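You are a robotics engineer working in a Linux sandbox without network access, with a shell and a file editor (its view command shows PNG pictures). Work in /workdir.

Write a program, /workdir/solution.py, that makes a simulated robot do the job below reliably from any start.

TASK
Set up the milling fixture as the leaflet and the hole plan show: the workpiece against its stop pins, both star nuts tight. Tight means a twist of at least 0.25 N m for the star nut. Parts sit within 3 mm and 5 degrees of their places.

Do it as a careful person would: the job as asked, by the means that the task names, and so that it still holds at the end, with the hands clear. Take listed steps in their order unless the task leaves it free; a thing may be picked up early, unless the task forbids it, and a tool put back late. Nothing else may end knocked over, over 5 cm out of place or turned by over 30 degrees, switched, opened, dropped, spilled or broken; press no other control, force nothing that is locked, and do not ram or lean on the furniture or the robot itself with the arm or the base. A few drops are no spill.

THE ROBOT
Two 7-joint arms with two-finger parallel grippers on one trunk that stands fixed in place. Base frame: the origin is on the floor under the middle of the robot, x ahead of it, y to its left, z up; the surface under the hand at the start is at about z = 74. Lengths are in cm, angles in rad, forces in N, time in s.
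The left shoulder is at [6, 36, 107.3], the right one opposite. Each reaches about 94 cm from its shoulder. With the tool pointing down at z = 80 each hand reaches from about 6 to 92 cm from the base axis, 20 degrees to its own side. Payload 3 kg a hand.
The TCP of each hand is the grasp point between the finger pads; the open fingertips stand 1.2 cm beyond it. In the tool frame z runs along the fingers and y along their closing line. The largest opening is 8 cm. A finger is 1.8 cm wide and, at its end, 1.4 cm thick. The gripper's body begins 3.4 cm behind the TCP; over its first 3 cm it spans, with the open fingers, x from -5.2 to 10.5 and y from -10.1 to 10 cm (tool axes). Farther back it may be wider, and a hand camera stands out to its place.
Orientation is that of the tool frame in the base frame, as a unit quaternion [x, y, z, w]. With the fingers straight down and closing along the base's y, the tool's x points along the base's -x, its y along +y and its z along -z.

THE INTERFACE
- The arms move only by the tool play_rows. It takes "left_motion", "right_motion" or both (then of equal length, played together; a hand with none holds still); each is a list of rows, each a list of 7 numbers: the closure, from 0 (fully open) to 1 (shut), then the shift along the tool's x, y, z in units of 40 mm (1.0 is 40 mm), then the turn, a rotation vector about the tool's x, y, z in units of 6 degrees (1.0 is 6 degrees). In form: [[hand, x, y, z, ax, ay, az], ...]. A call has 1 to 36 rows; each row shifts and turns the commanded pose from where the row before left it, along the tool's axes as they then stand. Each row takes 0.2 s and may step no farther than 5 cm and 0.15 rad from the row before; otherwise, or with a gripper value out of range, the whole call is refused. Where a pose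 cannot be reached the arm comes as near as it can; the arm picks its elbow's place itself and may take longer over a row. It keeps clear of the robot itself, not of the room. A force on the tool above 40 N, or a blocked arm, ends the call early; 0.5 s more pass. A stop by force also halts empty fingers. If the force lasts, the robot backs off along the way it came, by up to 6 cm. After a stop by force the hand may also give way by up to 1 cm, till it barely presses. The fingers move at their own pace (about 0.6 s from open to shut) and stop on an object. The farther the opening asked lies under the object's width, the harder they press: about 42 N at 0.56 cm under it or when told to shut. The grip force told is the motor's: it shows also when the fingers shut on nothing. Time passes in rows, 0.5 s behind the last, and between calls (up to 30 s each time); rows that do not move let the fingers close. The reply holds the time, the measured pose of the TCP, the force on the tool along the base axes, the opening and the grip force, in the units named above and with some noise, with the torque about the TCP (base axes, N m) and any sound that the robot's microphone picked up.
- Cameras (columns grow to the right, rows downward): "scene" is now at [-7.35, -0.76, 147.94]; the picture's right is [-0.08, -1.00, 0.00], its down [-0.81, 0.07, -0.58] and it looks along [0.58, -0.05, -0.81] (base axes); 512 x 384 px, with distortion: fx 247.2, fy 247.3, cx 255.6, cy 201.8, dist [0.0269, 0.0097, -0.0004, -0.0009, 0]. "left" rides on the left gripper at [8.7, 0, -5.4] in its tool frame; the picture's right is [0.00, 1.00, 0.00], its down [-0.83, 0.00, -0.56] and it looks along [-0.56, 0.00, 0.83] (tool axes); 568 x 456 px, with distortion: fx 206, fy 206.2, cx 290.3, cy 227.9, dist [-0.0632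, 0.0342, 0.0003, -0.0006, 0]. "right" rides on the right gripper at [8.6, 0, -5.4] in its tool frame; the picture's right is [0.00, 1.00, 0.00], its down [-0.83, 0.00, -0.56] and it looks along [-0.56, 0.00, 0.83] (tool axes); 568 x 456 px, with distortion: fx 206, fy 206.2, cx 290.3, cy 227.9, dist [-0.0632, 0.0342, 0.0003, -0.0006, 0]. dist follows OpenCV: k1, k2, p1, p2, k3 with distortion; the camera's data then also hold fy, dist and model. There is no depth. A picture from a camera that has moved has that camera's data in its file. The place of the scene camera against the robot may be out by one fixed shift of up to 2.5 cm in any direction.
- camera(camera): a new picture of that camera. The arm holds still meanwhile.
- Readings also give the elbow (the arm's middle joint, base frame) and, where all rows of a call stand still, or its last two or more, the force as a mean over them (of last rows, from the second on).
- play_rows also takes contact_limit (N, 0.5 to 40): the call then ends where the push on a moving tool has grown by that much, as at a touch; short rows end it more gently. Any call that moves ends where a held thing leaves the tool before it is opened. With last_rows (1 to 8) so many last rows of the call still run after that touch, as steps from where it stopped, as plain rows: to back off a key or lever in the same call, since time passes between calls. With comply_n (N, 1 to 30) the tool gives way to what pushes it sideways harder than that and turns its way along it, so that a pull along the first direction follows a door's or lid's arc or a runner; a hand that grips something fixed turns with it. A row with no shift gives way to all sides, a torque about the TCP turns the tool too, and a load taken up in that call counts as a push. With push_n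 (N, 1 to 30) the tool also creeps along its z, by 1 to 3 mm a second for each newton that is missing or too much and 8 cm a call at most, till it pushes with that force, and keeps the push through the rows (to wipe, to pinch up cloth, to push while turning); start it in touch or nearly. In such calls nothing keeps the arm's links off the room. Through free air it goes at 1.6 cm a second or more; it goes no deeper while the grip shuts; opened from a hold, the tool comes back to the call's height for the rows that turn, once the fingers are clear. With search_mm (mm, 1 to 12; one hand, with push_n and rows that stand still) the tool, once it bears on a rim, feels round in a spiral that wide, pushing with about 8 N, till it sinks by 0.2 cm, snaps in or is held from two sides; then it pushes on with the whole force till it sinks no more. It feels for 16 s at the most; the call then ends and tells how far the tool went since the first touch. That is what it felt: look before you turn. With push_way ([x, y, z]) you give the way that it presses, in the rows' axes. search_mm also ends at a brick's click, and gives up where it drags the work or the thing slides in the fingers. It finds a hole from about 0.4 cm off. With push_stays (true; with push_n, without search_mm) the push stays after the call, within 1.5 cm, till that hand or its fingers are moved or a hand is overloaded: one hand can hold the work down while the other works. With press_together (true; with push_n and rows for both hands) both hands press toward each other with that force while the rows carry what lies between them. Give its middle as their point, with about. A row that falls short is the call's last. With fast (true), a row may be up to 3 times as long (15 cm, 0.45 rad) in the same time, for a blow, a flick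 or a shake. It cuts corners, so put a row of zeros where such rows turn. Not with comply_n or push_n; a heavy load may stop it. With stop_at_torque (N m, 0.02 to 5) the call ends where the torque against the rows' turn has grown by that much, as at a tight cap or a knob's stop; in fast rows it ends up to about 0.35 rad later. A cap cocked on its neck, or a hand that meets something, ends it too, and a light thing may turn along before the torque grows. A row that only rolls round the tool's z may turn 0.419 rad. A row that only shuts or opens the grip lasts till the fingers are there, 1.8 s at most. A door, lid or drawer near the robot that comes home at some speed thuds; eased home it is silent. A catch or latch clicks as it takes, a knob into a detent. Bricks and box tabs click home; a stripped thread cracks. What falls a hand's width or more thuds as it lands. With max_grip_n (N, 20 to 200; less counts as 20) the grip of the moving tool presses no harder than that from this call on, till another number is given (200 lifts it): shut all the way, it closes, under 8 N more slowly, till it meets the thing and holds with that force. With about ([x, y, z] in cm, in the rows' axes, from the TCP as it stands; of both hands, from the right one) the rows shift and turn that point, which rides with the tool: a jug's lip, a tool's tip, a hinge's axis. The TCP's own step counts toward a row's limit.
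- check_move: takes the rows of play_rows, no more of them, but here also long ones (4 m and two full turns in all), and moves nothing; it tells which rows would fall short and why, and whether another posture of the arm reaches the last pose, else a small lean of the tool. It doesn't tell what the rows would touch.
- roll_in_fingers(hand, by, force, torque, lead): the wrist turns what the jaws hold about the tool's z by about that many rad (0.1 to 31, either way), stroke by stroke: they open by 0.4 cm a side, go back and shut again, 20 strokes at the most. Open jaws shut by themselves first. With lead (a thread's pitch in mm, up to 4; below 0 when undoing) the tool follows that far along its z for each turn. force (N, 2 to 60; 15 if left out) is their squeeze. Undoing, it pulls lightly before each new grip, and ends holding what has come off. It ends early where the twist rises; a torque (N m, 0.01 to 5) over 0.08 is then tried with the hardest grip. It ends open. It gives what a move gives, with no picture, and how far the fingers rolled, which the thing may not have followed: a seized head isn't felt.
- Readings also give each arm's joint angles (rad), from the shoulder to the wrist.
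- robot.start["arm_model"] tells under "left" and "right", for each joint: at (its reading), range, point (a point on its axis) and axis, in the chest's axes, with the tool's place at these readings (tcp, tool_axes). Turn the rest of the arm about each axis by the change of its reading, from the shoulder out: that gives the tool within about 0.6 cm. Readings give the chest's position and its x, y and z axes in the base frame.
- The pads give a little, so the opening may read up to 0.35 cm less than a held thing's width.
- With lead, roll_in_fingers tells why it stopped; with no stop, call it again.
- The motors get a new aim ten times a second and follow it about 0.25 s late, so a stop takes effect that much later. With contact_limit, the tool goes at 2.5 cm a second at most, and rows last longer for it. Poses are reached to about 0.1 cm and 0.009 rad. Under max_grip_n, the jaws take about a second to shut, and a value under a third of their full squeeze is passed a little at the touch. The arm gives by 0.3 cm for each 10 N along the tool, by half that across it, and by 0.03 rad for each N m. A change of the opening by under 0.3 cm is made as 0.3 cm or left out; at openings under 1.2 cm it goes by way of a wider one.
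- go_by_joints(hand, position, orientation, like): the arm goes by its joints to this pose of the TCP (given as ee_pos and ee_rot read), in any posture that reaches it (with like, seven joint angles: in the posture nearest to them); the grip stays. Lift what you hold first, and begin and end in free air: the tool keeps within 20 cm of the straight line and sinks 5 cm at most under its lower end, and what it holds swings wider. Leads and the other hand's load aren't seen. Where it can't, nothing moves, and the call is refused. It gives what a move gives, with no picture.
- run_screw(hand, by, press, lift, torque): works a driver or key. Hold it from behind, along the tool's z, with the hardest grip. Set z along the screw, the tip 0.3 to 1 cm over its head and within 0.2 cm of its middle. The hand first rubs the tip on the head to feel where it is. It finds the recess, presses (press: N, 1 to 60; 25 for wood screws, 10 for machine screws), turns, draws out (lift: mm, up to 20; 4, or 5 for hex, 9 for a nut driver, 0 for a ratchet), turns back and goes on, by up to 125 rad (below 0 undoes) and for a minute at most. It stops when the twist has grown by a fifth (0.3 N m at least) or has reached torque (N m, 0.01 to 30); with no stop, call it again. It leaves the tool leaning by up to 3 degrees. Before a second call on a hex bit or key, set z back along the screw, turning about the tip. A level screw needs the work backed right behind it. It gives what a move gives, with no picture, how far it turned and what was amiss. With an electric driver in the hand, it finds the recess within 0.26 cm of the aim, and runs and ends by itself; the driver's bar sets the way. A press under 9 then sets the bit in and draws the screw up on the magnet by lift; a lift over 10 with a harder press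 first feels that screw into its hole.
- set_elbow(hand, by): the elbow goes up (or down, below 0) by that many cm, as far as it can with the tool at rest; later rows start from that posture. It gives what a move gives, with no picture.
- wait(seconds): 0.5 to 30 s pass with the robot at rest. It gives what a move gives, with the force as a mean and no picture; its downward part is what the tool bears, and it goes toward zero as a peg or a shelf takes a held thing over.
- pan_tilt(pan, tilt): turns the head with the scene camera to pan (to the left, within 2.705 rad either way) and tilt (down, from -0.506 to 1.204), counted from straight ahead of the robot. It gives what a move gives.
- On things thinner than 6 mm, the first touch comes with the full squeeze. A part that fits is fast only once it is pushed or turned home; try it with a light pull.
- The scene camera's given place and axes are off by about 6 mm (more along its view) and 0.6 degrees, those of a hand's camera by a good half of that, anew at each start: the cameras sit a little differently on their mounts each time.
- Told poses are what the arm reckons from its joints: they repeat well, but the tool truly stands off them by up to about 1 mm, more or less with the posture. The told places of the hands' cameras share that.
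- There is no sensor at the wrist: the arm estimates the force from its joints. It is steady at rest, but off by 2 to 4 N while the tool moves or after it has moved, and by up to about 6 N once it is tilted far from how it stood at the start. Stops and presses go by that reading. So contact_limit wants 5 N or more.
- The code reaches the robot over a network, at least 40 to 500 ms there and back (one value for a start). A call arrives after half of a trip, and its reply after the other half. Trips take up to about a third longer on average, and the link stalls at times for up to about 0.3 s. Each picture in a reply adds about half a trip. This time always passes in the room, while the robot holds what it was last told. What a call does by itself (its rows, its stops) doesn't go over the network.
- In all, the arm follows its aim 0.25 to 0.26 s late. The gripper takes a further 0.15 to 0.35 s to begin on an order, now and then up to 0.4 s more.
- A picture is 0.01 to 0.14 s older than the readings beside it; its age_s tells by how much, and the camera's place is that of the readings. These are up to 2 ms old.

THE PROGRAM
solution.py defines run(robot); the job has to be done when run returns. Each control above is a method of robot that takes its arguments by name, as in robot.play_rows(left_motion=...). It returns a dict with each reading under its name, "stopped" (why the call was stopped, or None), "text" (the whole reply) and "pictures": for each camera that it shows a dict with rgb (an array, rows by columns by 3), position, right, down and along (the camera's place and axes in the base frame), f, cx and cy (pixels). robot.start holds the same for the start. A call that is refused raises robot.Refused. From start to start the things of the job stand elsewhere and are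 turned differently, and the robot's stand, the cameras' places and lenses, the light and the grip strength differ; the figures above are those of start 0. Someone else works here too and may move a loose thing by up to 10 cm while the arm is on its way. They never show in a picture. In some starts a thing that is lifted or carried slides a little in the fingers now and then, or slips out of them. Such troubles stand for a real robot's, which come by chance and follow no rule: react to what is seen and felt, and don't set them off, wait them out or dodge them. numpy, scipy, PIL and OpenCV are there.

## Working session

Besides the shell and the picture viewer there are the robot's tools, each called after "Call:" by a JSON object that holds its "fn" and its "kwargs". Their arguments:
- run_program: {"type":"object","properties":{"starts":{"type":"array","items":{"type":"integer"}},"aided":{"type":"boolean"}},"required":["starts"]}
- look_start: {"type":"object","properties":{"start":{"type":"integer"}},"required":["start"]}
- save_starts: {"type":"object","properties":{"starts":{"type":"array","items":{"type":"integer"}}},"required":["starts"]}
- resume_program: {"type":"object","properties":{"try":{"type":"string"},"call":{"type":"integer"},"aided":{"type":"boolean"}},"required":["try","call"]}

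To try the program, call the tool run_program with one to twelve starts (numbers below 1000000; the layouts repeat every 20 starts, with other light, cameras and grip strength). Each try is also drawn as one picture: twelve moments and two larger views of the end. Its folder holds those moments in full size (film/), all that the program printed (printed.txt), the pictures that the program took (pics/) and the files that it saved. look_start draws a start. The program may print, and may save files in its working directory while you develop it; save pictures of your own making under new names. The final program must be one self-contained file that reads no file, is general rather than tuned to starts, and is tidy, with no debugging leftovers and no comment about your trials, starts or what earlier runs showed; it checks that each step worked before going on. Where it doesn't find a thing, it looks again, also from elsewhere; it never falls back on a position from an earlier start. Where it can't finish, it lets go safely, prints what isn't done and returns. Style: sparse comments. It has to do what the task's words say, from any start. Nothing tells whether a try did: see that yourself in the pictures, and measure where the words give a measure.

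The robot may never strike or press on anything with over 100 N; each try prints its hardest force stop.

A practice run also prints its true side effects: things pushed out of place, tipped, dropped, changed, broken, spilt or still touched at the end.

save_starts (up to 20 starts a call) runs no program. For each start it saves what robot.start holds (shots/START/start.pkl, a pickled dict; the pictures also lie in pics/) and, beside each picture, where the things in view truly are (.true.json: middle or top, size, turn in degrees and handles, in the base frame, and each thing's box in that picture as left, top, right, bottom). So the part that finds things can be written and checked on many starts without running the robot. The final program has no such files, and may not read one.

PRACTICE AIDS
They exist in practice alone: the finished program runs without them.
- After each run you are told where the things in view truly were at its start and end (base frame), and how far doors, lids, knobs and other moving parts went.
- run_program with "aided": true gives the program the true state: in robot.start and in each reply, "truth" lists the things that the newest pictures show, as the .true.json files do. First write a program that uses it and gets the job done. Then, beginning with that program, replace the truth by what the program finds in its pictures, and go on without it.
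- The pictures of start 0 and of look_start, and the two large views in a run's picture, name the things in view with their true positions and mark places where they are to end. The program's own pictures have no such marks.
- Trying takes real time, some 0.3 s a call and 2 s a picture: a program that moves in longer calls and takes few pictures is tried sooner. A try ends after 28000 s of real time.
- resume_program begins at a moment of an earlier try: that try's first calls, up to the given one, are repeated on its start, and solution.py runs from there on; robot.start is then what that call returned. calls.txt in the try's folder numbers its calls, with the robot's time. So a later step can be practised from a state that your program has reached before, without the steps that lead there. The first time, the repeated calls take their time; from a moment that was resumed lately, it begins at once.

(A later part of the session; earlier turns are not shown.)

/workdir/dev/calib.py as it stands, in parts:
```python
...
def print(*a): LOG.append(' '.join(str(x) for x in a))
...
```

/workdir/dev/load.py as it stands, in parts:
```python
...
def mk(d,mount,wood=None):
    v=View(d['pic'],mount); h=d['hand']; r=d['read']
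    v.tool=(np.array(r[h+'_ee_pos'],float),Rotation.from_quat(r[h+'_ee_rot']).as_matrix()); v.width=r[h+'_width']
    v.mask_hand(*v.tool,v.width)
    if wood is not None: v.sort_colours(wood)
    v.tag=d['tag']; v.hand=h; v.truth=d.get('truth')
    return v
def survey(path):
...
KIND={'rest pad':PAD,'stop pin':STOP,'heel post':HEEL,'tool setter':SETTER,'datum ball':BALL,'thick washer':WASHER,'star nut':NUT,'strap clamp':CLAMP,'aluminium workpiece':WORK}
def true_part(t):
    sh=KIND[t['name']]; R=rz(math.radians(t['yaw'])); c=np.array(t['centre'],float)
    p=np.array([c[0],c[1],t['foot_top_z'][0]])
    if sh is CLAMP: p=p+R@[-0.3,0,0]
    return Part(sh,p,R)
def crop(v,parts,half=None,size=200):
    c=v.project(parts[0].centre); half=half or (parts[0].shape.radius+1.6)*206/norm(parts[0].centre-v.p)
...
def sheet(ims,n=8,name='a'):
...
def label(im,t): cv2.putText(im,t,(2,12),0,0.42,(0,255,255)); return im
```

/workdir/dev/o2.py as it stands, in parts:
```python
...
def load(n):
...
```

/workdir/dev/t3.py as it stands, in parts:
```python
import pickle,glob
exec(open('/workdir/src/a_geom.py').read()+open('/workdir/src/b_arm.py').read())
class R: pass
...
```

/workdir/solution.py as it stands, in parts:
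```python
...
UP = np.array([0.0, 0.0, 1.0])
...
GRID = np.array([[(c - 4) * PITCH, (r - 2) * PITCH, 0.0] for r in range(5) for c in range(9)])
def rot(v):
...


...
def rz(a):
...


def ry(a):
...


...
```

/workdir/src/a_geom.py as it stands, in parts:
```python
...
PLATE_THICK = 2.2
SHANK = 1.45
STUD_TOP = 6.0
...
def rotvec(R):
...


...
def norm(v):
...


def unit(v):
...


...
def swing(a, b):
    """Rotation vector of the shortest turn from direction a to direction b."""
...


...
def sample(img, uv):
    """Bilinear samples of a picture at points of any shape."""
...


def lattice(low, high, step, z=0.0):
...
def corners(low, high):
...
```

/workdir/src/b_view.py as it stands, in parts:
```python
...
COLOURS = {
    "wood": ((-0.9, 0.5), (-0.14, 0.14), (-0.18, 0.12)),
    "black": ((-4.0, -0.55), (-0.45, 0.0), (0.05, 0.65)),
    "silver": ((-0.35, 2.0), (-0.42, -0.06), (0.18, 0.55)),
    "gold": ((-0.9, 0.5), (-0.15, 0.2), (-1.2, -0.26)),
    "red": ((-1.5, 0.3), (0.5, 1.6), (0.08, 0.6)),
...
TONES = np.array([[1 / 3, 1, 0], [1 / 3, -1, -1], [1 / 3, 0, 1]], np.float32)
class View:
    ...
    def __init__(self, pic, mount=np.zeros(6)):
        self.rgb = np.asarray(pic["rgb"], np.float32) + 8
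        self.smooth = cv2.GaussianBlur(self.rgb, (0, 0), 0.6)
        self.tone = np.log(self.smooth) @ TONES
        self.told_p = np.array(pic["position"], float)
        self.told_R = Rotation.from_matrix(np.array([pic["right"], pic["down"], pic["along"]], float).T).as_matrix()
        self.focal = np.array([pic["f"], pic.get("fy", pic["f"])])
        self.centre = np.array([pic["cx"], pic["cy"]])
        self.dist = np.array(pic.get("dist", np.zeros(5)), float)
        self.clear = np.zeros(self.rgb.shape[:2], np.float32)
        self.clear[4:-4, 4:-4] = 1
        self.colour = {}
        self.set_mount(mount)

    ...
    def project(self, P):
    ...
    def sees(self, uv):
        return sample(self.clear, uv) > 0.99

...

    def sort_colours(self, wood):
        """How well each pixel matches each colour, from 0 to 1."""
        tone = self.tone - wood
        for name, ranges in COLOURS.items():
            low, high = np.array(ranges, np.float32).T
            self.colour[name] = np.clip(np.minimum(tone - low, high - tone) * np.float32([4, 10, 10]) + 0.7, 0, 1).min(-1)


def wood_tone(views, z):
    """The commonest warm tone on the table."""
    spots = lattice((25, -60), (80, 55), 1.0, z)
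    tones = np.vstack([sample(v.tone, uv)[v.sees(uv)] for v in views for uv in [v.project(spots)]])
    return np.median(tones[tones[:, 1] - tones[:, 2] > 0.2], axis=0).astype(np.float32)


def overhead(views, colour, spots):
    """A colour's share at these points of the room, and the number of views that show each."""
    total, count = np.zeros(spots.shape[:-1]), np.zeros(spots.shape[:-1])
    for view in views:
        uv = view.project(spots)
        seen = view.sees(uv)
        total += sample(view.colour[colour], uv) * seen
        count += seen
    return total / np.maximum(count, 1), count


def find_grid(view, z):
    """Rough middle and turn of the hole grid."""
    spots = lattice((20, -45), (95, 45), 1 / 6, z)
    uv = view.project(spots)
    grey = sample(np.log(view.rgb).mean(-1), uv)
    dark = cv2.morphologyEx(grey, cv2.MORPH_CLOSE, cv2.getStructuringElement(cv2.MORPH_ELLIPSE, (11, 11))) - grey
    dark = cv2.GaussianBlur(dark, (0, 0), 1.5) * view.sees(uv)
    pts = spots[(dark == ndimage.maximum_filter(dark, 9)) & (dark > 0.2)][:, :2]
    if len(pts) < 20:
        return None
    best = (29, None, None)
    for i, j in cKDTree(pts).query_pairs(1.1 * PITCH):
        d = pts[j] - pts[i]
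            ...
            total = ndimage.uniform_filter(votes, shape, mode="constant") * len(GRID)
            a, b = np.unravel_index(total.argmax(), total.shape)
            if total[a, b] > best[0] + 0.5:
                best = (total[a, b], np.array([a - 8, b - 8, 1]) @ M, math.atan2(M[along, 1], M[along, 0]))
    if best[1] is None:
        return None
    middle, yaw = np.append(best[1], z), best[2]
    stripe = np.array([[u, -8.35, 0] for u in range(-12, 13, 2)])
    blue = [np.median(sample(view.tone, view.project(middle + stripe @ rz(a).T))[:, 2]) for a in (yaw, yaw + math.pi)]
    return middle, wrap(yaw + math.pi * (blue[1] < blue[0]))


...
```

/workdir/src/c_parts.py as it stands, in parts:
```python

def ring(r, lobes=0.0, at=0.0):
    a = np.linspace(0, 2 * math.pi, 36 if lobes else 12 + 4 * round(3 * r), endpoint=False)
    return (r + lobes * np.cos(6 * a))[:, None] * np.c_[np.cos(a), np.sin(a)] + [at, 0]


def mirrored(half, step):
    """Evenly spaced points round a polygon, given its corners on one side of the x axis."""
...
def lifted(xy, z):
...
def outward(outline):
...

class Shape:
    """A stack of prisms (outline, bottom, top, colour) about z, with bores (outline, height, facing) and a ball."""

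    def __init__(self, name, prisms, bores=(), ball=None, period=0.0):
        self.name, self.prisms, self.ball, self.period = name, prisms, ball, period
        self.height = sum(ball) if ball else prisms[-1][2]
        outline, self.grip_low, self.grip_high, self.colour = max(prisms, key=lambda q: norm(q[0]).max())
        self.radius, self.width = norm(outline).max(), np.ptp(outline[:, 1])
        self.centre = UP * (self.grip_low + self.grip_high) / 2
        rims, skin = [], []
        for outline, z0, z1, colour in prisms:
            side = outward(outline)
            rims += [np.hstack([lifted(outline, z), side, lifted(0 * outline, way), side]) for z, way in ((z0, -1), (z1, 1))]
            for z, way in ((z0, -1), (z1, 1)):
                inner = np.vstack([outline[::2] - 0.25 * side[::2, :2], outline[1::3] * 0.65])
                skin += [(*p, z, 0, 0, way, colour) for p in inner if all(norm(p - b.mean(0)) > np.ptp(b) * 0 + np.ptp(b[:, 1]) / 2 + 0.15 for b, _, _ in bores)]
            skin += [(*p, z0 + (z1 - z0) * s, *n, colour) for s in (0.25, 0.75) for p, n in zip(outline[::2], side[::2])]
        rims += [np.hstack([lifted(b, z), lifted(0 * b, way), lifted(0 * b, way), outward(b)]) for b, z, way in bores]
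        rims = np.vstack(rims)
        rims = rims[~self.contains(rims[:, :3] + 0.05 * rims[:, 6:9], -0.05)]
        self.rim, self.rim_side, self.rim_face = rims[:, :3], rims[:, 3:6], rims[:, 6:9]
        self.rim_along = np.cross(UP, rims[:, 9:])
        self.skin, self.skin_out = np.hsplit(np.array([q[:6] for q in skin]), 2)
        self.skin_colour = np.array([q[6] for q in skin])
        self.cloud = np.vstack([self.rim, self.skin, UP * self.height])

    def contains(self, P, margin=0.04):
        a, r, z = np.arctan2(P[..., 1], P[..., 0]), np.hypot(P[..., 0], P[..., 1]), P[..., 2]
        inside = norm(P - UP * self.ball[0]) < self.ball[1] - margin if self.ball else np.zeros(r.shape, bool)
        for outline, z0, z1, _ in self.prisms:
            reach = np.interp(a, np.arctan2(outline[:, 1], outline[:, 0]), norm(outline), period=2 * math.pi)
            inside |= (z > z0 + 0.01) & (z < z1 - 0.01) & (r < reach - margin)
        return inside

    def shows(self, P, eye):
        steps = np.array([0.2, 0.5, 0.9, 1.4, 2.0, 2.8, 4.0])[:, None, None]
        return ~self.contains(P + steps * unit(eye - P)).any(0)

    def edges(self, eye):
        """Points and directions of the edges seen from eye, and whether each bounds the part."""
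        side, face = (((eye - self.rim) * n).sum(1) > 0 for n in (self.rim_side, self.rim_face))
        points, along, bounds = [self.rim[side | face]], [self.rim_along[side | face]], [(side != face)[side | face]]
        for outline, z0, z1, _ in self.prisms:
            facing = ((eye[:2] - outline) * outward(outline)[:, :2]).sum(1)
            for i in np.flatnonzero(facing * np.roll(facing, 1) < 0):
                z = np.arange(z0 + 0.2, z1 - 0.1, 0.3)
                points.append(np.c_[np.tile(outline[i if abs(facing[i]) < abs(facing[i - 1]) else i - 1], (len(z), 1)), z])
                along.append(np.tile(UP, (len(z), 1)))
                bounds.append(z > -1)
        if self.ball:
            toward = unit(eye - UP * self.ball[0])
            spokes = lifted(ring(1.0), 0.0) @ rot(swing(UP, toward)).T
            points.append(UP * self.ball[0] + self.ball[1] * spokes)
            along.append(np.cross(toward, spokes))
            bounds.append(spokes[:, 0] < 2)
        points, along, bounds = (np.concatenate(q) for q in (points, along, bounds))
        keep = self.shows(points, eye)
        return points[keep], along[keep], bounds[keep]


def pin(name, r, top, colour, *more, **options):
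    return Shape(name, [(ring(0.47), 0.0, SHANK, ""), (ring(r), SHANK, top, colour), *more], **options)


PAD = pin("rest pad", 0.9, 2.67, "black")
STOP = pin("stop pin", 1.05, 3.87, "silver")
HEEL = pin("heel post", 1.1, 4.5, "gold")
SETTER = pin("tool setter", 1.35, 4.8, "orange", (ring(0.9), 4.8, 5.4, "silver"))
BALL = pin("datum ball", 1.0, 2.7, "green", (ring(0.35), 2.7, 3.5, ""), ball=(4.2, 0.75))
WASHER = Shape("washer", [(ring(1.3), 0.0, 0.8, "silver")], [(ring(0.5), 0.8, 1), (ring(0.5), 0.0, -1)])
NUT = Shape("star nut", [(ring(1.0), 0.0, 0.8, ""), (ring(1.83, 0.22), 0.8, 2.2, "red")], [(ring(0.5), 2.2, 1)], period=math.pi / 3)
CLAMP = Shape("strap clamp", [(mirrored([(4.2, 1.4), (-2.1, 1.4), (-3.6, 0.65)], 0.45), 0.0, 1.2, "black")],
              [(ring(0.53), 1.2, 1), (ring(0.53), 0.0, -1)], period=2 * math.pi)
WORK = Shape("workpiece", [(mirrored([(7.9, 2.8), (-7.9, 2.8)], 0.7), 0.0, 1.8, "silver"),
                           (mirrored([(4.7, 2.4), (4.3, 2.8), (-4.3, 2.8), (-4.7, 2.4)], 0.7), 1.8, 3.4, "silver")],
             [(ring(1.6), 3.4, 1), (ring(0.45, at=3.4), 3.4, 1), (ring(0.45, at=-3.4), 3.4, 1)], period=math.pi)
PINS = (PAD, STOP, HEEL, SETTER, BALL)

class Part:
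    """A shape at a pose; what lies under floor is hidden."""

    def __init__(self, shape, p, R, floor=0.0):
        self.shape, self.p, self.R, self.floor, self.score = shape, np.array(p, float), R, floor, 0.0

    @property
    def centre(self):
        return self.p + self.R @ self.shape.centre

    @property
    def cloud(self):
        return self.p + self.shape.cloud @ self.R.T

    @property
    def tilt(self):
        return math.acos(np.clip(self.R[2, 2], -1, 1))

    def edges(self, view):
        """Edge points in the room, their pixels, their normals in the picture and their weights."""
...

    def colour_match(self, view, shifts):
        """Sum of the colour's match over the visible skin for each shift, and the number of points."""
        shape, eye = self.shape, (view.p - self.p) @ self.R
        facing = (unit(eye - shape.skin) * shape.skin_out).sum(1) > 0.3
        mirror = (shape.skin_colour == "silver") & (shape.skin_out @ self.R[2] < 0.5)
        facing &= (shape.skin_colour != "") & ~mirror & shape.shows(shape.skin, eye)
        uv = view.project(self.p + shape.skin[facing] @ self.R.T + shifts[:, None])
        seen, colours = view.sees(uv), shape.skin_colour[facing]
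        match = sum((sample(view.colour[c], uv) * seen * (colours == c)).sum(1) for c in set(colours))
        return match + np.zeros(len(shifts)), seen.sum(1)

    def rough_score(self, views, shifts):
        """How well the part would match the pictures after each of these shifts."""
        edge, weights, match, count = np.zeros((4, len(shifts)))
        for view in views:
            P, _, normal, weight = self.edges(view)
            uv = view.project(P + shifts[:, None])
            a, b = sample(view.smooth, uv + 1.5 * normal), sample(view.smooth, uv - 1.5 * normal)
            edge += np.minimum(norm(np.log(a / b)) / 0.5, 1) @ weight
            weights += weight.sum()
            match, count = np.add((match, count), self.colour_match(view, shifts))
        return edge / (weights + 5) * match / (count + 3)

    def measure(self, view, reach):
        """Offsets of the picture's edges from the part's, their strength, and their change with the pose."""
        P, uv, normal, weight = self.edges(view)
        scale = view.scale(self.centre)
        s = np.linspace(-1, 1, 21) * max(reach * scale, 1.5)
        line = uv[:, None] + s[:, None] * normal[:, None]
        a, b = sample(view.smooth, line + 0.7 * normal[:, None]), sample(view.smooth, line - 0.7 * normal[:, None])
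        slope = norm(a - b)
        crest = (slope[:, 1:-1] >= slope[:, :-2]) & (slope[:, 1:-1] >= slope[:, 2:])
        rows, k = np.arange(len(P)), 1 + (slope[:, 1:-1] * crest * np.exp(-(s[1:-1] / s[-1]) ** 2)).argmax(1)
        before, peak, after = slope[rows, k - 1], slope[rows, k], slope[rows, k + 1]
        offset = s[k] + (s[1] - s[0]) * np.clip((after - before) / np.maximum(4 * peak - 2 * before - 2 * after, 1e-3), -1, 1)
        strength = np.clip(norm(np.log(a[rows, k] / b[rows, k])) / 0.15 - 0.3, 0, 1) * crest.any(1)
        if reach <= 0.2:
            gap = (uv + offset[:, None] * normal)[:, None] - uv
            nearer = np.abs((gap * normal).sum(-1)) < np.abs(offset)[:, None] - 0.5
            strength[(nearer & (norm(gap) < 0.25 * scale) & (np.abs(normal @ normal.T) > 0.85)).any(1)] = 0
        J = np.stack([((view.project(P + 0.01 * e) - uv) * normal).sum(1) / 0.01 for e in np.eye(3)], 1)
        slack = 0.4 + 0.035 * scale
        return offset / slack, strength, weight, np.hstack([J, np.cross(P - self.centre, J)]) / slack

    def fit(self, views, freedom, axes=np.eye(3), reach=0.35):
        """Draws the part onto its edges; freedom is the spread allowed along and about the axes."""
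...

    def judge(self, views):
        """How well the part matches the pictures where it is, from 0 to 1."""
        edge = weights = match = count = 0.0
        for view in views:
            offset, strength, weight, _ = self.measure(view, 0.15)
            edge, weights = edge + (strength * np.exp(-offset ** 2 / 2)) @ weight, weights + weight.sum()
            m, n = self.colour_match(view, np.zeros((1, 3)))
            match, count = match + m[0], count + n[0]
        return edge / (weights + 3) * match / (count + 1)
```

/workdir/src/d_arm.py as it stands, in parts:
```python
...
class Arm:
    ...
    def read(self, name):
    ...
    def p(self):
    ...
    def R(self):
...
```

View /workdir/v/a.png

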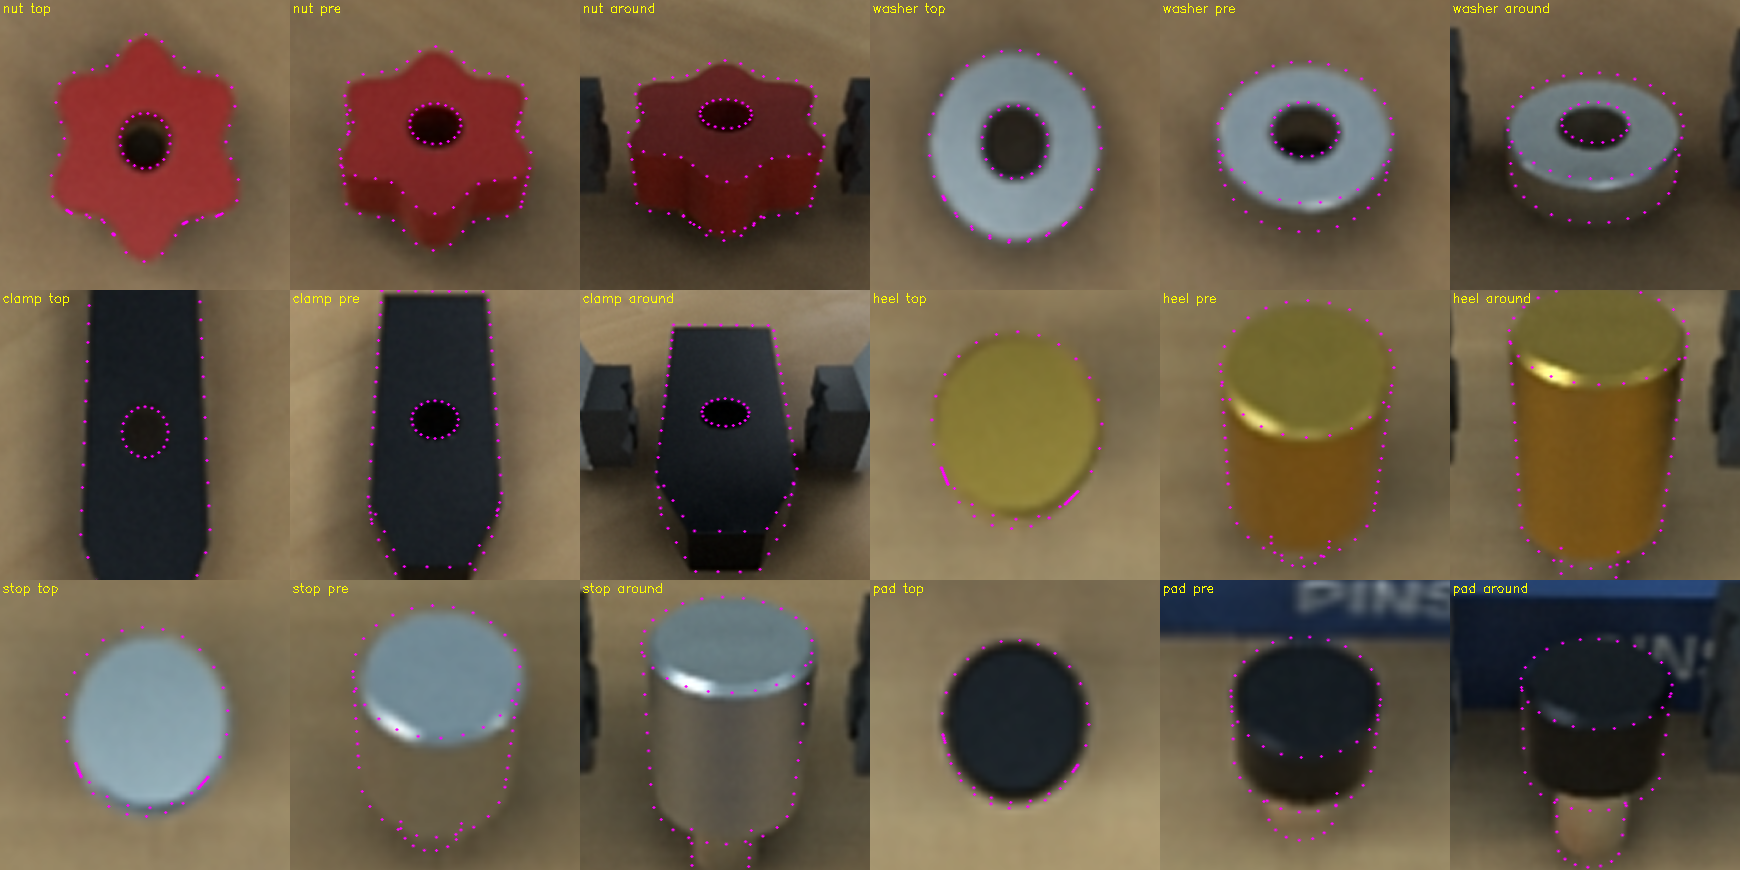

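```bash
cd /workdir; python3 - <<'E'
s=open('src/c_parts.py').read()
old=s[s.index('class Shape:'):s.index('    def contains(')]
new='''class Shape:
    """A stack of prisms (outline, bottom, top, colour) about z, with bores (radius, x, height, facing) and a ball."""

    def __init__(self, name, prisms, bores=(), ball=None, bevel=0.0, period=0.0):
        self.name, self.prisms, self.ball, self.period = name, prisms, ball, period
        self.height = sum(ball) if ball else prisms[-1][2]
        outline, self.grip_low, self.grip_high, self.colour = max(prisms, key=lambda q: norm(q[0]).max())
        self.radius, self.width = norm(outline).max(), np.ptp(outline[:, 1])
        self.centre = UP * (self.grip_low + self.grip_high) / 2
        rims, skin = [], []
        for outline, z0, z1, colour in prisms:
            side = outward(outline)
            inner = np.vstack([outline[::2] - 0.3 * side[::2, :2], 0.6 * outline[1::3]])
            inner = [p for p in inner if all(norm(p - [x, 0]) > r + 0.15 for r, x, _, _ in bores)]
            for z, way in ((z0, -1), (z1, 1)):
                rims.append(np.hstack([lifted(outline, z), side, lifted(0 * outline, way), side]))
                skin += [(*p, z, 0, 0, way, colour) for p in inner]
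            skin += [(*p, z0 + (z1 - z0) * s, *n, colour) for s in (0.25, 0.75) for p, n in zip(outline[::2], side[::2])]
        for r, x, z, way in bores:
            face = lifted(0 * ring(r), way)
            rims.append(np.hstack([lifted(ring(r) + [x, 0], z), face, face, outward(ring(r))]))
        rims = np.vstack(rims)
        rims = rims[~self.contains(rims[:, :3] + 0.05 * rims[:, 6:9], -0.05)]
        self.rim, self.rim_side, self.rim_face, across = np.hsplit(rims, 4)
        self.rim_along = np.cross(UP, across)
        self.rim_bevel = bevel * (self.rim_face[:, 2:] > self.rim_side[:, 2:])
        self.skin, self.skin_out = np.hsplit(np.array([q[:6] for q in skin]), 2)
        self.skin_colour = np.array([q[6] for q in skin])
        self.cloud = np.vstack([self.rim, self.skin, UP * self.height])

'''
s=s.replace(old,new)
s=s.replace('''        side, face = (((eye - self.rim) * n).sum(1) > 0 for n in (self.rim_side, self.rim_face))
        points, along, bounds = [self.rim[side | face]], [self.rim_along[side | face]], [(side != face)[side | face]]
''','''        side, face = (((eye - self.rim) * n).sum(1) for n in (self.rim_side, self.rim_face))
        rim = self.rim - self.rim_bevel * np.where((side + face > 0)[:, None], self.rim_face, self.rim_side)
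        seen = (side > 0) | (face > 0)
        points, along, bounds = [rim[seen]], [self.rim_along[seen]], [(side * face < 0)[seen]]
''')
s=s.replace('''def ring(r, lobes=0.0, at=0.0):''','def ring(r, lobes=0.0):').replace(" * np.c_[np.cos(a), np.sin(a)] + [at, 0]"," * np.c_[np.cos(a), np.sin(a)]")
old=s[s.index('def pin('):s.index('PINS = ')]
new='''def pin(name, r, top, colour, *more, **options):
    return Shape(name, [(ring(0.45), 0.0, SHANK, ""), (ring(r), SHANK, top, colour), *more], bevel=0.1, **options)


PAD = pin("rest pad", 0.9, 2.67, "black")
STOP = pin("stop pin", 1.05, 3.87, "silver")
HEEL = pin("heel post", 1.1, 4.5, "gold")
SETTER = pin("tool setter", 1.35, 4.8, "orange", (ring(0.9), 4.8, 5.4, "silver"))
BALL = pin("datum ball", 1.0, 2.7, "green", (ring(0.35), 2.7, 3.5, ""), ball=(4.2, 0.75))
WASHER = Shape("washer", [(ring(1.3), 0.0, 0.8, "silver")], [(0.5, 0, 0.8, 1), (0.5, 0, 0.0, -1)], bevel=0.05)
NUT = Shape("star nut", [(ring(0.9), 0.0, 0.8, ""), (ring(1.82, 0.22), 0.8, 2.2, "red")], [(0.5, 0, 2.2, 1)], period=math.pi / 3)
CLAMP = Shape("strap clamp", [(mirrored([(4.2, 1.4), (-2.1, 1.4), (-3.6, 0.65)], 0.45), 0.0, 1.2, "black")],
              [(0.53, 0, 1.2, 1), (0.53, 0, 0.0, -1)], period=2 * math.pi)
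WORK = Shape("workpiece", [(mirrored([(7.9, 2.8), (-7.9, 2.8)], 0.7), 0.0, 1.8, "silver"),
                           (mirrored([(4.7, 2.4), (4.3, 2.8), (-4.3, 2.8), (-4.7, 2.4)], 0.7), 1.8, 3.4, "silver")],
             [(1.6, 0, 3.4, 1), (0.45, 3.4, 3.4, 1), (0.45, -3.4, 3.4, 1)], period=math.pi)
'''
s=s.replace(old,new)
open('src/c_parts.py','w').write(s)
E
cat > dev/t9.py <<'E'
exec(open('/workdir/dev/load.py').read())
N=dict(pad='rest pad',stop='stop pin',heel='heel post',work='aluminium workpiece',clamp='strap clamp',washer='thick washer',nut='star nut')
D=pickle.load(open('runs/008_start0/data.pkl','rb'))
W={h:wood_tone([mk(d,d['mount']) for d in D if d['hand']==h and 'top' in d['tag']],74) for h in('left','right')}
cases={}
for i,d in enumerate(D):
    k,ph=d['tag'].split()
    if ph!='top' or i==0: continue
    vs={D[j]['tag'].split()[1]:mk(D[j],D[j]['mount'],W[d['hand']]) for j in range(i,min(i+8,len(D)))}
    a=vs['around']; ts=[t for t in vs['pre'].truth if t['name']==N[k]]
    t=min(ts,key=lambda t:norm(np.array(t['centre'])-a.tool[0])); q=true_part(t)
    if k=='nut': q=Part(NUT,[55.4,-30.8,74],rz(math.radians(161)))
    cases.setdefault(k,[]).append((q,vs))
def ev(k,sh):
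    out=[]
    for q0,vs in cases[k]:
        q=Part(sh,q0.p,q0.R).fit([vs[n] for n in('top','pre','around')],[.5,.5,.2,0.001,0.001,.2])
        tp,tR=vs['around'].tool; hp=tR.T@(q.p-tp); hR=tR.T@q.R; hp[1]=0
        for n in ('shut','lifted','over'):
            v=vs[n]; tp,tR=v.tool
            g=Part(q.shape,tp+tR@hp,tR@hR).fit([v],[.3,.05,.3,.01,.15,.01],tR)
            if g.score>.2: out.append([q.score,q.p[2]-74,*(tR.T@(g.p-tp)-hp)[::2],math.degrees(rotvec(tR.T@g.R@hR.T)[1]),g.score])
    return np.mean(out,0),np.std(out,0)[2:5]
def P(r,top,c,bev,sl=1.45,sr=.45): return Shape('x',[(ring(sr),0,sl,''),(ring(r),sl,top,c)],bevel=bev)
if __name__=='__main__':
  for k,c,r,top in (('pad','black',.9,2.67),('stop','silver',1.05,3.87),('heel','gold',1.1,4.5)):
    for dr,dt,bev,sl in ((0,0,.1,1.45),(-.025,0,.1,1.45),(-.05,0,.1,1.45),(-.025,0,.14,1.45),(-.025,0,.1,1.5),(-.025,-.05,.1,1.45),(-.025,.04,.1,1.5)):
        print(k,r+dr,top+dt,bev,sl,*ev(k,P(r+dr,top+dt,c,bev,sl)))
  for r,h,b,ri in ((1.3,.8,.05,.5),(1.28,.8,.05,.5),(1.3,.8,.08,.5),(1.3,.8,.08,.53),(1.27,.8,.08,.5),(1.3,.7,.08,.5)):
    print('washer',r,h,b,ri,*ev('washer',Shape("washer", [(ring(r), 0.0, h, "silver")], [(ri, 0, h, 1)], bevel=b)))
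  for r,l,z0 in ((1.82,.22,.8),(1.8,.22,.8),(1.8,.2,.9),(1.78,.22,.9),(1.8,.24,.9),(1.8,.22,1.0)):
    print('nut',r,l,z0,*ev('nut',Shape("n", [(ring(0.9), 0.0, z0, ""), (ring(r, l), z0, 2.2, "red")], [(0.5, 0, 2.2, 1)])))
  print(ev('clamp',CLAMP),ev('work',WORK))
E
python3 dev/t9.py
```

```text
pad 0.9 2.67 0.1 1.45 [ 0.67  0.08 -0.23  0.12 -0.44  0.68] [0.03 0.04 0.53]
pad 0.875 2.67 0.1 1.45 [ 0.69  0.1  -0.15  0.07 -0.59  0.67] [0.06 0.04 1.95]
pad 0.85 2.67 0.1 1.45 [ 0.67  0.12 -0.08  0.   -1.3   0.66] [0.08 0.03 2.21]
pad 0.875 2.67 0.14 1.45 [ 0.72  0.13 -0.11  0.03 -1.01  0.7 ] [0.03 0.03 0.67]
pad 0.875 2.67 0.1 1.5 [ 0.71  0.09 -0.14  0.02 -1.77  0.7 ] [0.03 0.04 0.47]
pad 0.875 2.62 0.1 1.45 [ 0.71  0.14 -0.07  0.01 -0.38  0.69] [0.06 0.05 1.96]
pad 0.875 2.71 0.1 1.5 [ 0.69  0.06 -0.2   0.06 -1.94  0.68] [0.03 0.03 0.69]
stop 1.05 3.87 0.1 1.45 [ 0.54  0.07 -0.11  0.05 -0.65  0.64] [0.03 0.03 0.13]
stop 1.0250000000000001 3.87 0.1 1.45 [ 0.58  0.1  -0.09  0.02 -1.2   0.63] [0.03 0.02 0.13]
stop 1.0 3.87 0.1 1.45 [ 0.57  0.12 -0.04 -0.02 -1.8   0.59] [0.05 0.02 0.15]
stop 1.0250000000000001 3.87 0.14 1.45 [ 0.58  0.13 -0.04  0.01 -0.71  0.63] [0.04 0.03 0.17]
stop 1.0250000000000001 3.87 0.1 1.5 [ 0.59  0.11 -0.07  0.01 -1.22  0.62] [0.05 0.02 0.23]
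stop 1.0250000000000001 3.8200000000000003 0.1 1.45 [ 0.59  0.16 -0.03 -0.   -0.87  0.63] [0.04 0.03 0.12]
stop 1.0250000000000001 3.91 0.1 1.5 [ 0.57  0.07 -0.12  0.03 -1.49  0.63] [0.04 0.02 0.19]
heel 1.1 4.5 0.1 1.45 [ 0.64  0.04 -0.12  0.02 -0.95  0.58] [0.04 0.12 1.21]
heel 1.0750000000000002 4.5 0.1 1.45 [ 0.63  0.04 -0.06 -0.04 -1.42  0.6 ] [0.05 0.12 1.  ]
heel 1.05 4.5 0.1 1.45 [ 0.56  0.06 -0.02 -0.07 -1.99  0.58] [0.05 0.12 0.95]
heel 1.0750000000000002 4.5 0.14 1.45 [ 0.61  0.06 -0.05  0.01 -0.52  0.6 ] [0.02 0.02 0.16]
heel 1.0750000000000002 4.5 0.1 1.5 [ 0.63  0.04 -0.02 -0.06 -1.3   0.59] [0.06 0.12 0.96]
heel 1.0750000000000002 4.45 0.1 1.45 [ 0.61  0.09 -0.03 -0.01 -0.64  0.63] [0.02 0.02 0.13]
heel 1.0750000000000002 4.54 0.1 1.5 [ 0.61  0.   -0.07 -0.03 -1.56  0.61] [0.06 0.12 0.92]
washer 1.3 0.8 0.05 0.5 [ 0.77 -0.07 -0.18  0.06 -1.16  0.65] [0.03 0.05 0.18]
washer 1.28 0.8 0.05 0.5 [ 0.79 -0.06 -0.15  0.05 -1.66  0.66] [0.02 0.05 0.21]
washer 1.3 0.8 0.08 0.5 [ 0.77 -0.06 -0.15  0.05 -0.97  0.65] [0.03 0.05 0.2 ]
washer 1.3 0.8 0.08 0.53 [ 0.78 -0.06 -0.14  0.04 -0.76  0.69] [0.04 0.05 0.17]
washer 1.27 0.8 0.08 0.5 [ 0.79 -0.04 -0.11  0.02 -1.84  0.65] [0.04 0.05 0.25]
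washer 1.3 0.7 0.08 0.5 [ 0.76  0.03  0.02 -0.07 -0.56  0.64] [0.04 0.05 0.33]
nut 1.82 0.22 0.8 [ 0.62 -0.08 -0.27  0.05 -0.33  0.46] [0.04 0.02 0.19]
nut 1.8 0.22 0.8 [ 0.65 -0.07 -0.26  0.04 -0.62  0.46] [0.05 0.02 0.26]
nut 1.8 0.2 0.9 [ 0.65 -0.06 -0.08 -0.05 -0.14  0.47] [0.06 0.03 0.3 ]
nut 1.78 0.22 0.9 [ 0.7  -0.05 -0.09 -0.04 -0.44  0.49] [0.02 0.01 0.09]
nut 1.8 0.24 0.9 [ 0.7  -0.07 -0.15 -0.02 -0.29  0.49] [0.02 0.01 0.31]
nut 1.8 0.22 1.0 [ 0.69 -0.07  0.09 -0.15  0.45  0.47] [0.03 0.01 0.28]
(array([ 0.8 , -0.08, -0.03,  0.02, -0.11,  0.68]), array([0.03, 0.02, 0.16])) (array([ 0.77, -0.07,  0.04, -0.01,  0.07,  0.75]), array([0.06, 0.01, 0.  ]))
```

```bash
cd /workdir; cat > dev/t10.py <<'E'
exec(open('/workdir/dev/t9.py').read().split("if __name__")[0])
from scipy.optimize import minimize
def cost(k,sh,z):
    s=[]
    for q0,vs in cases[k]:
        q=Part(sh,[*q0.p[:2],z],q0.R).fit([vs[n] for n in('top','pre','around')],[.5,.5,.001,0.001,0.001,.2],reach=.25)
        s+=[q.score]*2
        tp,tR=vs['around'].tool; hp=tR.T@(q.p-tp); hR=tR.T@q.R; hp[1]=0
        for n in ('shut','lifted','over'):
            v=vs[n]; tp,tR=v.tool
            s.append(Part(q.shape,tp+tR@hp,tR@hR).fit([v],[.015,.1,.015,.005,.003,.01],tR,reach=.2).score)
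    return -np.mean(s)
def opt(k,f,x0,z):
    x0=np.array(x0); r=minimize(lambda x:cost(k,f(*x),z),x0,method='Nelder-Mead',options=dict(maxfev=110,initial_simplex=np.vstack([x0,x0+np.eye(len(x0))*.04])))
    print(k,np.round(r.x,3).tolist(),round(r.fun,3),*ev(k,f(*r.x)),flush=True)
np.set_printoptions(precision=3)
if sys.argv[1]=='0':
  for k,c,r,top in (('pad','black',.88,2.7),('stop','silver',1.03,3.9),('heel','gold',1.08,4.5)):
    opt(k,lambda r,t,b,sl,sr:P(r,t,c,b,sl,sr),[r,top,.12,1.5,.46],73.99)
else:
  opt('washer',lambda r,h,b,ri:Shape("washer", [(ring(r), 0.0, h, "silver")], [(ri, 0, h, 1)], bevel=b),[1.28,.78,.07,.52],73.93)
  opt('nut',lambda r,l,z0,h,rh,ri:Shape("n", [(ring(rh), 0.0, z0, ""), (ring(r, l), z0, h, "red")], [(ri, 0, h, 1)]),[1.78,.22,.9,2.2,.9,.5],73.93)
E
OMP_NUM_THREADS=1 python3 dev/t10.py 0 & OMP_NUM_THREADS=1 python3 dev/t10.py 1; wait
```

```text
pad [0.873, 2.735, 0.121, 1.537, 0.441] -0.612 [ 0.705  0.049 -0.165  0.03  -2.124  0.675] [0.037 0.031 0.47 ]
stop [1.061, 3.902, 0.106, 1.511, 0.462] -0.59 [ 0.535  0.034 -0.116  0.056 -0.593  0.663] [0.042 0.028 0.244]
heel [1.083, 4.525, 0.111, 1.51, 0.455] -0.613 [ 0.645  0.027 -0.055 -0.033 -1.225  0.593] [0.064 0.12  0.964]bash:  1972 Killed                     OMP_NUM_THREADS=1 python3 dev/t10.py 1
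```

```bash
cd /workdir; free -m; cat /sys/fs/cgroup/memory.max 2>/dev/null; python3 - <<'E'
s=open('src/b_view.py').read()
s=s.replace('''        self.rgb = np.asarray(pic["rgb"], np.float32) + 8
        self.smooth = cv2.GaussianBlur(self.rgb, (0, 0), 0.6)
        self.tone = np.log(self.smooth) @ TONES
''','''        self.rgb = cv2.GaussianBlur(np.asarray(pic["rgb"], np.float32) + 8, (0, 0), 0.6)
''')
s=s.replace('''        self.clear = np.zeros(self.rgb.shape[:2], np.float32)
        self.clear[4:-4, 4:-4] = 1
        self.colour = {}
''','''        self.clear = np.zeros(self.rgb.shape[:2], np.uint8)
        self.clear[4:-4, 4:-4] = 255
        self.wood = np.zeros(3)
''')
s=s.replace("sample(self.clear, uv) > 0.99","sample(self.clear, uv) == 255")
old=s[s.index('    def sort_colours'):s.index('def wood_tone')]
new='''    def tone(self, uv):
        return np.log(sample(self.rgb, uv)) @ TONES

    def match(self, uv, colour):
        """How well these pixels match a colour, from 0 to 1."""
        tone, (low, high) = self.tone(uv) - self.wood, np.transpose(COLOURS[colour])
        return np.clip((np.minimum(tone - low, high - tone) * [4, 10, 10]).min(-1) + 0.7, 0, 1)


'''
s=s.replace(old,new)
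s=s.replace("sample(v.tone, uv)[v.sees(uv)]","v.tone(uv)[v.sees(uv)]").replace(", axis=0).astype(np.float32)",", axis=0)")
s=s.replace("total += sample(view.colour[colour], uv) * seen","total[seen] += view.match(uv[seen], colour)")
s=s.replace("sample(view.tone, view.project(middle + stripe @ rz(a).T))[:, 2]","view.tone(view.project(middle + stripe @ rz(a).T))[:, 2]")
open('src/b_view.py','w').write(s)
s=open('src/c_parts.py').read()
s=s.replace("view.smooth","view.rgb").replace("sample(view.colour[c], uv)","view.match(uv, c)")
s=s.replace('ring(0.45), 0.0, SHANK','ring(0.46), 0.0, SHANK').replace("bevel=0.1,","bevel=0.12,").replace('0.9, 2.67,','0.88, 2.7,').replace('1.05, 3.87','1.04, 3.9').replace('1.1, 4.5,','1.08, 4.5,')
open('src/c_parts.py','w').write(s)
s=open('src/a_geom.py').read().replace("SHANK = 1.45","SHANK = 1.5"); open('src/a_geom.py','w').write(s)
s=open('dev/load.py').read().replace("v.sort_colours(wood)","v.wood=wood"); open('dev/load.py','w').write(s)
E
OMP_NUM_THREADS=1 python3 dev/t10.py 1
```

```text
               total        used        free      shared  buff/cache   available
Mem:            3984         314        3699          13         188        3669
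Swap:              0           0           0
washer [1.273, 0.843, 0.064, 0.526] -0.717 [ 0.796 -0.089 -0.176  0.061 -1.687  0.691] [0.043 0.057 0.11 ]
nut [1.778, 0.24, 0.93, 2.302, 0.777, 0.53] -0.563 [ 0.715 -0.158 -0.21   0.02  -0.67   0.528] [0.027 0.007 0.163]
```

```bash
cd /workdir; python3 - <<'E'
s=open('src/c_parts.py').read()
s=s.replace('[(ring(1.3), 0.0, 0.8, "silver")], [(0.5, 0, 0.8, 1), (0.5, 0, 0.0, -1)], bevel=0.05','[(ring(1.28), 0.0, 0.8, "silver")], [(0.53, 0, 0.8, 1), (0.53, 0, 0.0, -1)], bevel=0.07')
s=s.replace('[(ring(0.9), 0.0, 0.8, ""), (ring(1.82, 0.22), 0.8, 2.2, "red")], [(0.5, 0, 2.2, 1)]','[(ring(0.85), 0.0, 0.9, ""), (ring(1.78, 0.24), 0.9, 2.2, "red")], [(0.53, 0, 2.2, 1)]')
old=s[s.index('    def colour_match'):s.index('    def measure(')]
new='''    def face(self, eye):
        """Points of the skin whose colour can be told from eye, and their colours."""
        shape, eye = self.shape, (eye - self.p) @ self.R
        facing = (unit(eye - shape.skin) * shape.skin_out).sum(1) > 0.3
        mirror = (shape.skin_colour == "silver") & (shape.skin_out @ self.R[2] < 0.5)
        keep = facing & ~mirror & (shape.skin_colour != "") & shape.shows(shape.skin, eye)
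        return self.p + shape.skin[keep] @ self.R.T, shape.skin_colour[keep]

'''
s=s.replace(old,new)
old=s[s.index('    def judge('):]
new='''    def judge(self, views):
        """How well the part matches the pictures where it is, from 0 to 1."""
        edge = weights = match = count = 0.0
        for view in views:
            offset, strength, weight, _ = self.measure(view, 0.15)
            edge, weights = edge + (strength * np.exp(-offset ** 2 / 2)) @ weight, weights + weight.sum()
            P, colours = self.face(view.p)
            uv = view.project(P)
            seen = view.sees(uv)
            match += sum(view.match(uv[seen & (colours == c)], c).sum() for c in set(colours))
            count += seen.sum()
        return edge / (weights + 3) * match / (count + 1)

    def shown_in(self, views):
        """The nearest few views that have the part well in the picture."""
        good = [v for v in views if v.sees(v.project(self.centre)) and unit(self.centre - v.p) @ v.R[:, 2] > 0.55]
        return sorted(good, key=lambda v: norm(self.centre - v.p))[:5]

    def overlaps(self, other):
        if norm(self.centre - other.centre) > 12:
            return False
        return any(a.shape.contains((b.core - a.p) @ a.R).mean() > 0.15 for a, b in ((self, other), (other, self)))
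'''
s=s.replace(old,new)
s=s.replace('''    @property
    def tilt(self):''','''    @property
    def core(self):
        return self.centre + 0.7 * (self.cloud - self.centre)

    @property
    def tilt(self):''')
open('src/c_parts.py','w').write(s)
E
cat > src/c_search.py <<'E'


CELL = 0.25
SURE = 0.27
STANDING, LYING, UPENDED = 0.0, math.pi / 2, math.pi


class Overhead:
    """The pictures laid onto level planes of a region: colour shares and edge directions."""

    def __init__(self, views, low, high):
        self.views, self.low, self.high, self.layers = views, np.array(low, float), np.array(high, float), {}

    def layer(self, z, colour):
        key = round(z / 0.3), colour
        if key not in self.layers:
            spots = lattice(self.low, self.high, CELL, key[0] * 0.3)
            total, weights = np.zeros(spots.shape[:2] + (4,), np.float32), np.zeros(spots.shape[:2] + (1,), np.float32)
            for view in self.views:
                near = np.abs(spots[:, 0, 0] - view.p[0]) < 40, np.abs(spots[0, :, 1] - view.p[1]) < 40
                if min(n.sum() for n in near) < 3:
                    continue
                part = np.ix_(*near)
                uv = view.project(spots[part])
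                weight = (view.sees(uv) * unit(view.p - spots[part])[..., 2] ** 4)[..., None]
                gx, gy = np.gradient(np.log(sample(view.rgb, uv)), axis=(0, 1))
                xx, yy, xy = (gx * gx).sum(-1), (gy * gy).sum(-1), (gx * gy).sum(-1)
                edges = np.stack([xx, yy, xy], -1) / (xx + yy + 0.01)[..., None]
                total[part] += weight * np.dstack([view.match(uv, colour), edges])
                weights[part] += weight
            self.layers[key] = total / (weights + 0.02), weights[..., 0]
        return self.layers[key]

    def candidates(self, shape, tilt, floor, allowed, count):
        """The likeliest places of a shape that rests at this tilt on this level."""
        period = 2 * math.pi if tilt == LYING else shape.period
        turns = np.linspace(0, period, max(1, round(period * max(shape.radius, 1.6) / 0.5)), endpoint=False)
        scores, parts = [], []
        for turn in turns:
            part = Part(shape, np.zeros(3), rz(turn) @ ry(tilt))
            part.p = -part.centre * [1, 1, 0] + UP * (floor - part.cloud[:, 2].min())
            eye = part.centre + [0.01, 0.02, 300]
            face, colours = part.face(eye)
            face = face[colours == shape.colour]
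            z = part.centre[2] if tilt == LYING else np.median(face[:, 2])
            points, along, _ = shape.edges((eye - part.p) @ part.R)
            points, along = part.p + points @ part.R.T, along @ part.R.T
            level = (np.abs(points[:, 2] - z) < 0.75) & (np.abs(along[:, 2]) < 0.7)
            nx, ny = unit(along[level, 1::-1] * [1, -1]).T
            layer = self.layer(z, shape.colour)[0]
            edge = sum(correlate(layer[..., i + 1], points[level], w) for i, w in enumerate((nx * nx, ny * ny, 2 * nx * ny)))
            scores.append(edge * correlate(layer[..., 0], face, np.ones(len(face))))
            parts.append(part)
        best, turn = np.max(scores, 0), np.argmax(scores, 0)
        peaks = np.argwhere((best == ndimage.maximum_filter(best, 7)) & (best > 0.1))
        peaks = [k for k in sorted(peaks, key=lambda k: -best[tuple(k)]) if allowed(self.low + k * CELL)]
        return [Part(shape, parts[turn[i, j]].p + [*(self.low + [i * CELL, j * CELL]), 0], parts[turn[i, j]].R, floor) for i, j in peaks[:count]]


def correlate(layer, points, weights):
    """Mean of a layer over a weighted pattern of points, for each cell as the pattern's origin."""
    cells = np.round(points[:, :2] / CELL).astype(int)
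    half = np.abs(cells).max()
    kernel = np.zeros((2 * half + 1, 2 * half + 1), np.float32)
    np.add.at(kernel, tuple((cells + half).T), weights / len(points))
    return cv2.filter2D(np.ascontiguousarray(layer), -1, kernel, borderType=cv2.BORDER_CONSTANT)


def tilts(shape):
    return (STANDING, LYING, UPENDED) if shape in PINS[:3] + (NUT,) else (STANDING, LYING) if shape in PINS else (STANDING,)
E
cat > src/c_zbench.py <<'E'


class Bench:
    """What is known of the table: the plate, the pin stand, the boards behind and the parts."""

    def __init__(self, middle, yaw):
        self.middle, self.R = middle, rz(yaw)
        self.table = middle[2] - PLATE_THICK
        self.low, self.high = np.array([middle[0] - 30, -78.0]), np.array([middle[0] + 32, 68.0])
        self.blocks = [(middle, self.R, PLATE_HALF)]
        self.loose, self.placed = [], []

    def hole(self, name, height=0.0):
        return self.middle + self.R @ GRID["ABCDE".index(name[0]) * 9 + int(name[1]) - 1] + UP * height

    def over(self, P, block, margin=0.0):
        top, R, half = block
        return (np.abs((P[..., :2] - top[:2]) @ R[:2, :2]) < half + margin).all(-1)

    def support(self, p):
        return max([self.table] + [block[0][2] for block in self.blocks if self.over(p, block, -0.2)])

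    def on_top(self, p):
        return self.top[tuple(np.clip((p[:2] - self.low) / CELL, 0, np.array(self.top.shape) - 1).astype(int))]

    def map_room(self, views):
        """Finds the table's free top, the pin stand and what stands behind."""
        overhead, spots = Overhead(views, self.low, self.high), lattice(self.low, self.high, CELL, self.table)
        (wood, weights), white = overhead.layer(self.table, "wood"), overhead.layer(self.table, "silver")[0][..., 0]
        blue = ndimage.binary_opening(overhead.layer(self.table + 2, "blue")[0][..., 0] > 0.5, iterations=2)
        labels, count = ndimage.label(blue & (spots[..., 0] < self.middle[0] + 12))
        self.blocks = self.blocks[:1]
        if count:
            largest = labels == 1 + np.bincount(labels.ravel())[1:].argmax()
            middle, size, angle = cv2.minAreaRect(spots[largest][:, :2].astype(np.float32))
            self.blocks.append((np.array([*middle, self.table + 2]), rz(math.radians(angle)), np.array(size) / 2 + 0.1))
        other = (wood[..., 0] < 0.35) & ~np.any([self.over(spots, block, 1.5) for block in self.blocks], 0)
        outside = ndimage.maximum_filter(ndimage.minimum_filter(other, 33), 33)
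        self.top = ~ndimage.binary_dilation(outside, iterations=8, mask=other)
        heights, back = np.arange(0, 33, 1.0), spots[:, 0, 0] > self.middle[0] + 5
        walls = []
        for j in range(0, spots.shape[1], 2):
            behind = np.flatnonzero(back & ~self.top[:, j] & (weights[:, j] > 0))
            if len(behind) and self.top[behind[0] - 1, j]:
                board = white[behind[0]:behind[0] + 12, j].mean() > 0.4
                walls.append(spots[behind[0], j] + np.outer(heights[heights < 27] if board else heights, [0.55 * board, 0, 1]))
        self.walls = np.vstack(walls + [np.zeros((0, 3))])

    def settle(self, part, views):
        """Fits a part freely, then as resting squarely on its support if the pictures agree."""
        views = part.shown_in(views)
        if not views:
            part.score = 0.0
            return part
        free = Part(part.shape, part.p, part.R, part.floor).fit(views, [0.5, 0.5, 0.3, 0.15, 0.15, 0.2])
        axis, square = free.R[:, 2], round(free.tilt / LYING) * LYING
        level = UP * math.cos(square) + unit(axis * [1, 1, 0]) * math.sin(square)
        rest = Part(part.shape, free.p, rot(swing(axis, level)) @ free.R, part.floor)
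        rest.p += free.centre - rest.centre
        base = self.support(rest.centre)
        levels = np.array([base, base - SHANK] if base > self.table and part.shape in PINS else [base]) - rest.cloud[:, 2].min()
        drop = levels[np.abs(levels).argmin()]
        if abs(drop) < 0.5 and abs(free.tilt - square) < 0.2:
            rest.p[2] += drop
            rest.floor = base
            if rest.fit(views, [0.5, 0.5, 0.01, 0.002, 0.002, 0.2], reach=0.25).score > 0.85 * free.score:
                return rest
        return free

    def search(self, views, wanted, low, high, levels, turned):
        """Parts of the wanted shapes in a region, resting on these levels."""
        overhead, found = Overhead(views, np.maximum(low, self.low), np.minimum(high, self.high)), []
        for shape, count in wanted.items():
            for level in levels:
                def allowed(xy):
                    return self.on_top(xy) and level > self.support(xy) - SHANK - 0.3 and all(norm(xy - q.centre[:2]) > 0.7 for q in self.placed if q.shape is shape)

                for tilt in tilts(shape) if turned else (STANDING,):
                    for guess in overhead.candidates(shape, tilt, level, allowed, count + 2):
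                        part = self.settle(guess, views)
                        if part.score > SURE and norm(part.centre - guess.centre) < 1.2:
                            found.append(part)
        return found

    def merge(self, found, wanted):
        """Keeps the best parts that do not overlap, no more of a shape than are missing."""
        self.loose = []
        for part in sorted(found, key=lambda q: -q.score * q.shape.radius ** 0.2):
            if sum(q.shape is part.shape for q in self.loose) < wanted.get(part.shape, 0) and not any(map(part.overlaps, self.loose + self.placed)):
                self.loose.append(part)
E
cat > dev/t11.py <<'E'
exec(open('/workdir/dev/load.py').read())
ALL={PAD:3,STOP:3,HEEL:2,SETTER:1,BALL:1,WASHER:2,NUT:2,CLAMP:2,WORK:1}
ims=[];maps=[]
for path in sys.argv[1:]:
    V,C,T=survey(path)
    mid=(C['left'][1]+C['right'][1])/2
    for v in V: v.p=v.p+mid-C[v.hand][1]
    B=Bench(mid,C['left'][2]); t=time.time(); B.map_room(V); t1=time.time()
    f=B.search(V,ALL,B.low,B.high,[B.table],True)+B.search(V,{STOP:2},B.low,B.high,[B.table+.5],False); B.merge(f,ALL)
    print(path,round(t1-t,1),round(time.time()-t1,1),len(f),len(B.loose),B.blocks[1:] and B.blocks[1][2])
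    for q in B.loose:
        ts=[t for t in T if KIND.get(t['name']) is q.shape]
        t=min(ts,key=lambda t:norm(np.array(t['centre'])-q.centre)); c=q.p+q.R@[0.3*(q.shape is CLAMP),0,q.shape.height/2]
        print('  ',q.shape.name,round(q.score,2),c-t['centre'],round(math.degrees(q.tilt)),t['tilt'])
        ims.append(label(crop(q.shown_in(V)[0],[q],size=100),f'{q.score:.2f}'))
    print('  rest',[(q.shape.name,round(q.score,2),round(math.degrees(q.tilt))) for q in f if not any(w.shape is q.shape and norm(w.centre-q.centre)<.5 and abs(w.tilt-q.tilt)<.5 for w in B.loose)])
    im=np.dstack([B.top*200]*3).astype(np.uint8)
    for P,c in [(B.walls,(0,0,255))]+[(q.cloud,(255,0,0)) for q in B.loose]+[(b[0]+corners([*-b[2],0],[*b[2],0])@b[1].T,(0,255,0)) for b in B.blocks]:
        k=((P[:,:2]-B.low)/CELL).astype(int); ok=(k>=0).all(1)&(k<im.shape[:2]).all(1); im[k[ok,0],k[ok,1]]=c
    maps.append(im[::-1,::-1][:248])
sheet(ims,17); sheet(maps,3,'b')
E
python3 dev/t11.py runs/006_start{1,3,8}/data.pkl; python3 -c "
import cv2,numpy as np
a=cv2.imread('/workdir/v/a.png');b=cv2.imread('/workdir/v/b.png');w=max(a.shape[1],b.shape[1])
cv2.imwrite('/workdir/v/a.png',np.vstack([np.pad(x,((0,0),(0,w-x.shape[1]),(0,0))) for x in (a,b)]))"
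```

```text
numpy/_core/fromnumeric.py:3860: RuntimeWarning: Mean of empty slice.
  return _methods._mean(a, axis=axis, dtype=dtype,
numpy/_core/_methods.py:144: RuntimeWarning: invalid value encountered in scalar divide
  ret = ret.dtype.type(ret / rcount)
Traceback (most recent call last):
  File "/workdir/dev/t11.py", line 9, in <module>
    f=B.search(V,ALL,B.low,B.high,[B.table],True)+B.search(V,{STOP:2},B.low,B.high,[B.table+.5],False); B.merge(f,ALL)
      ~~~~~~~~^^^^^^^^^^^^^^^^^^^^^^^^^^^^^^^^^^^
  File "src", line 603, in search
  File "src", line 504, in candidates
  File "src", line 469, in layer
ValueError: cannot convert float NaN to integer
```

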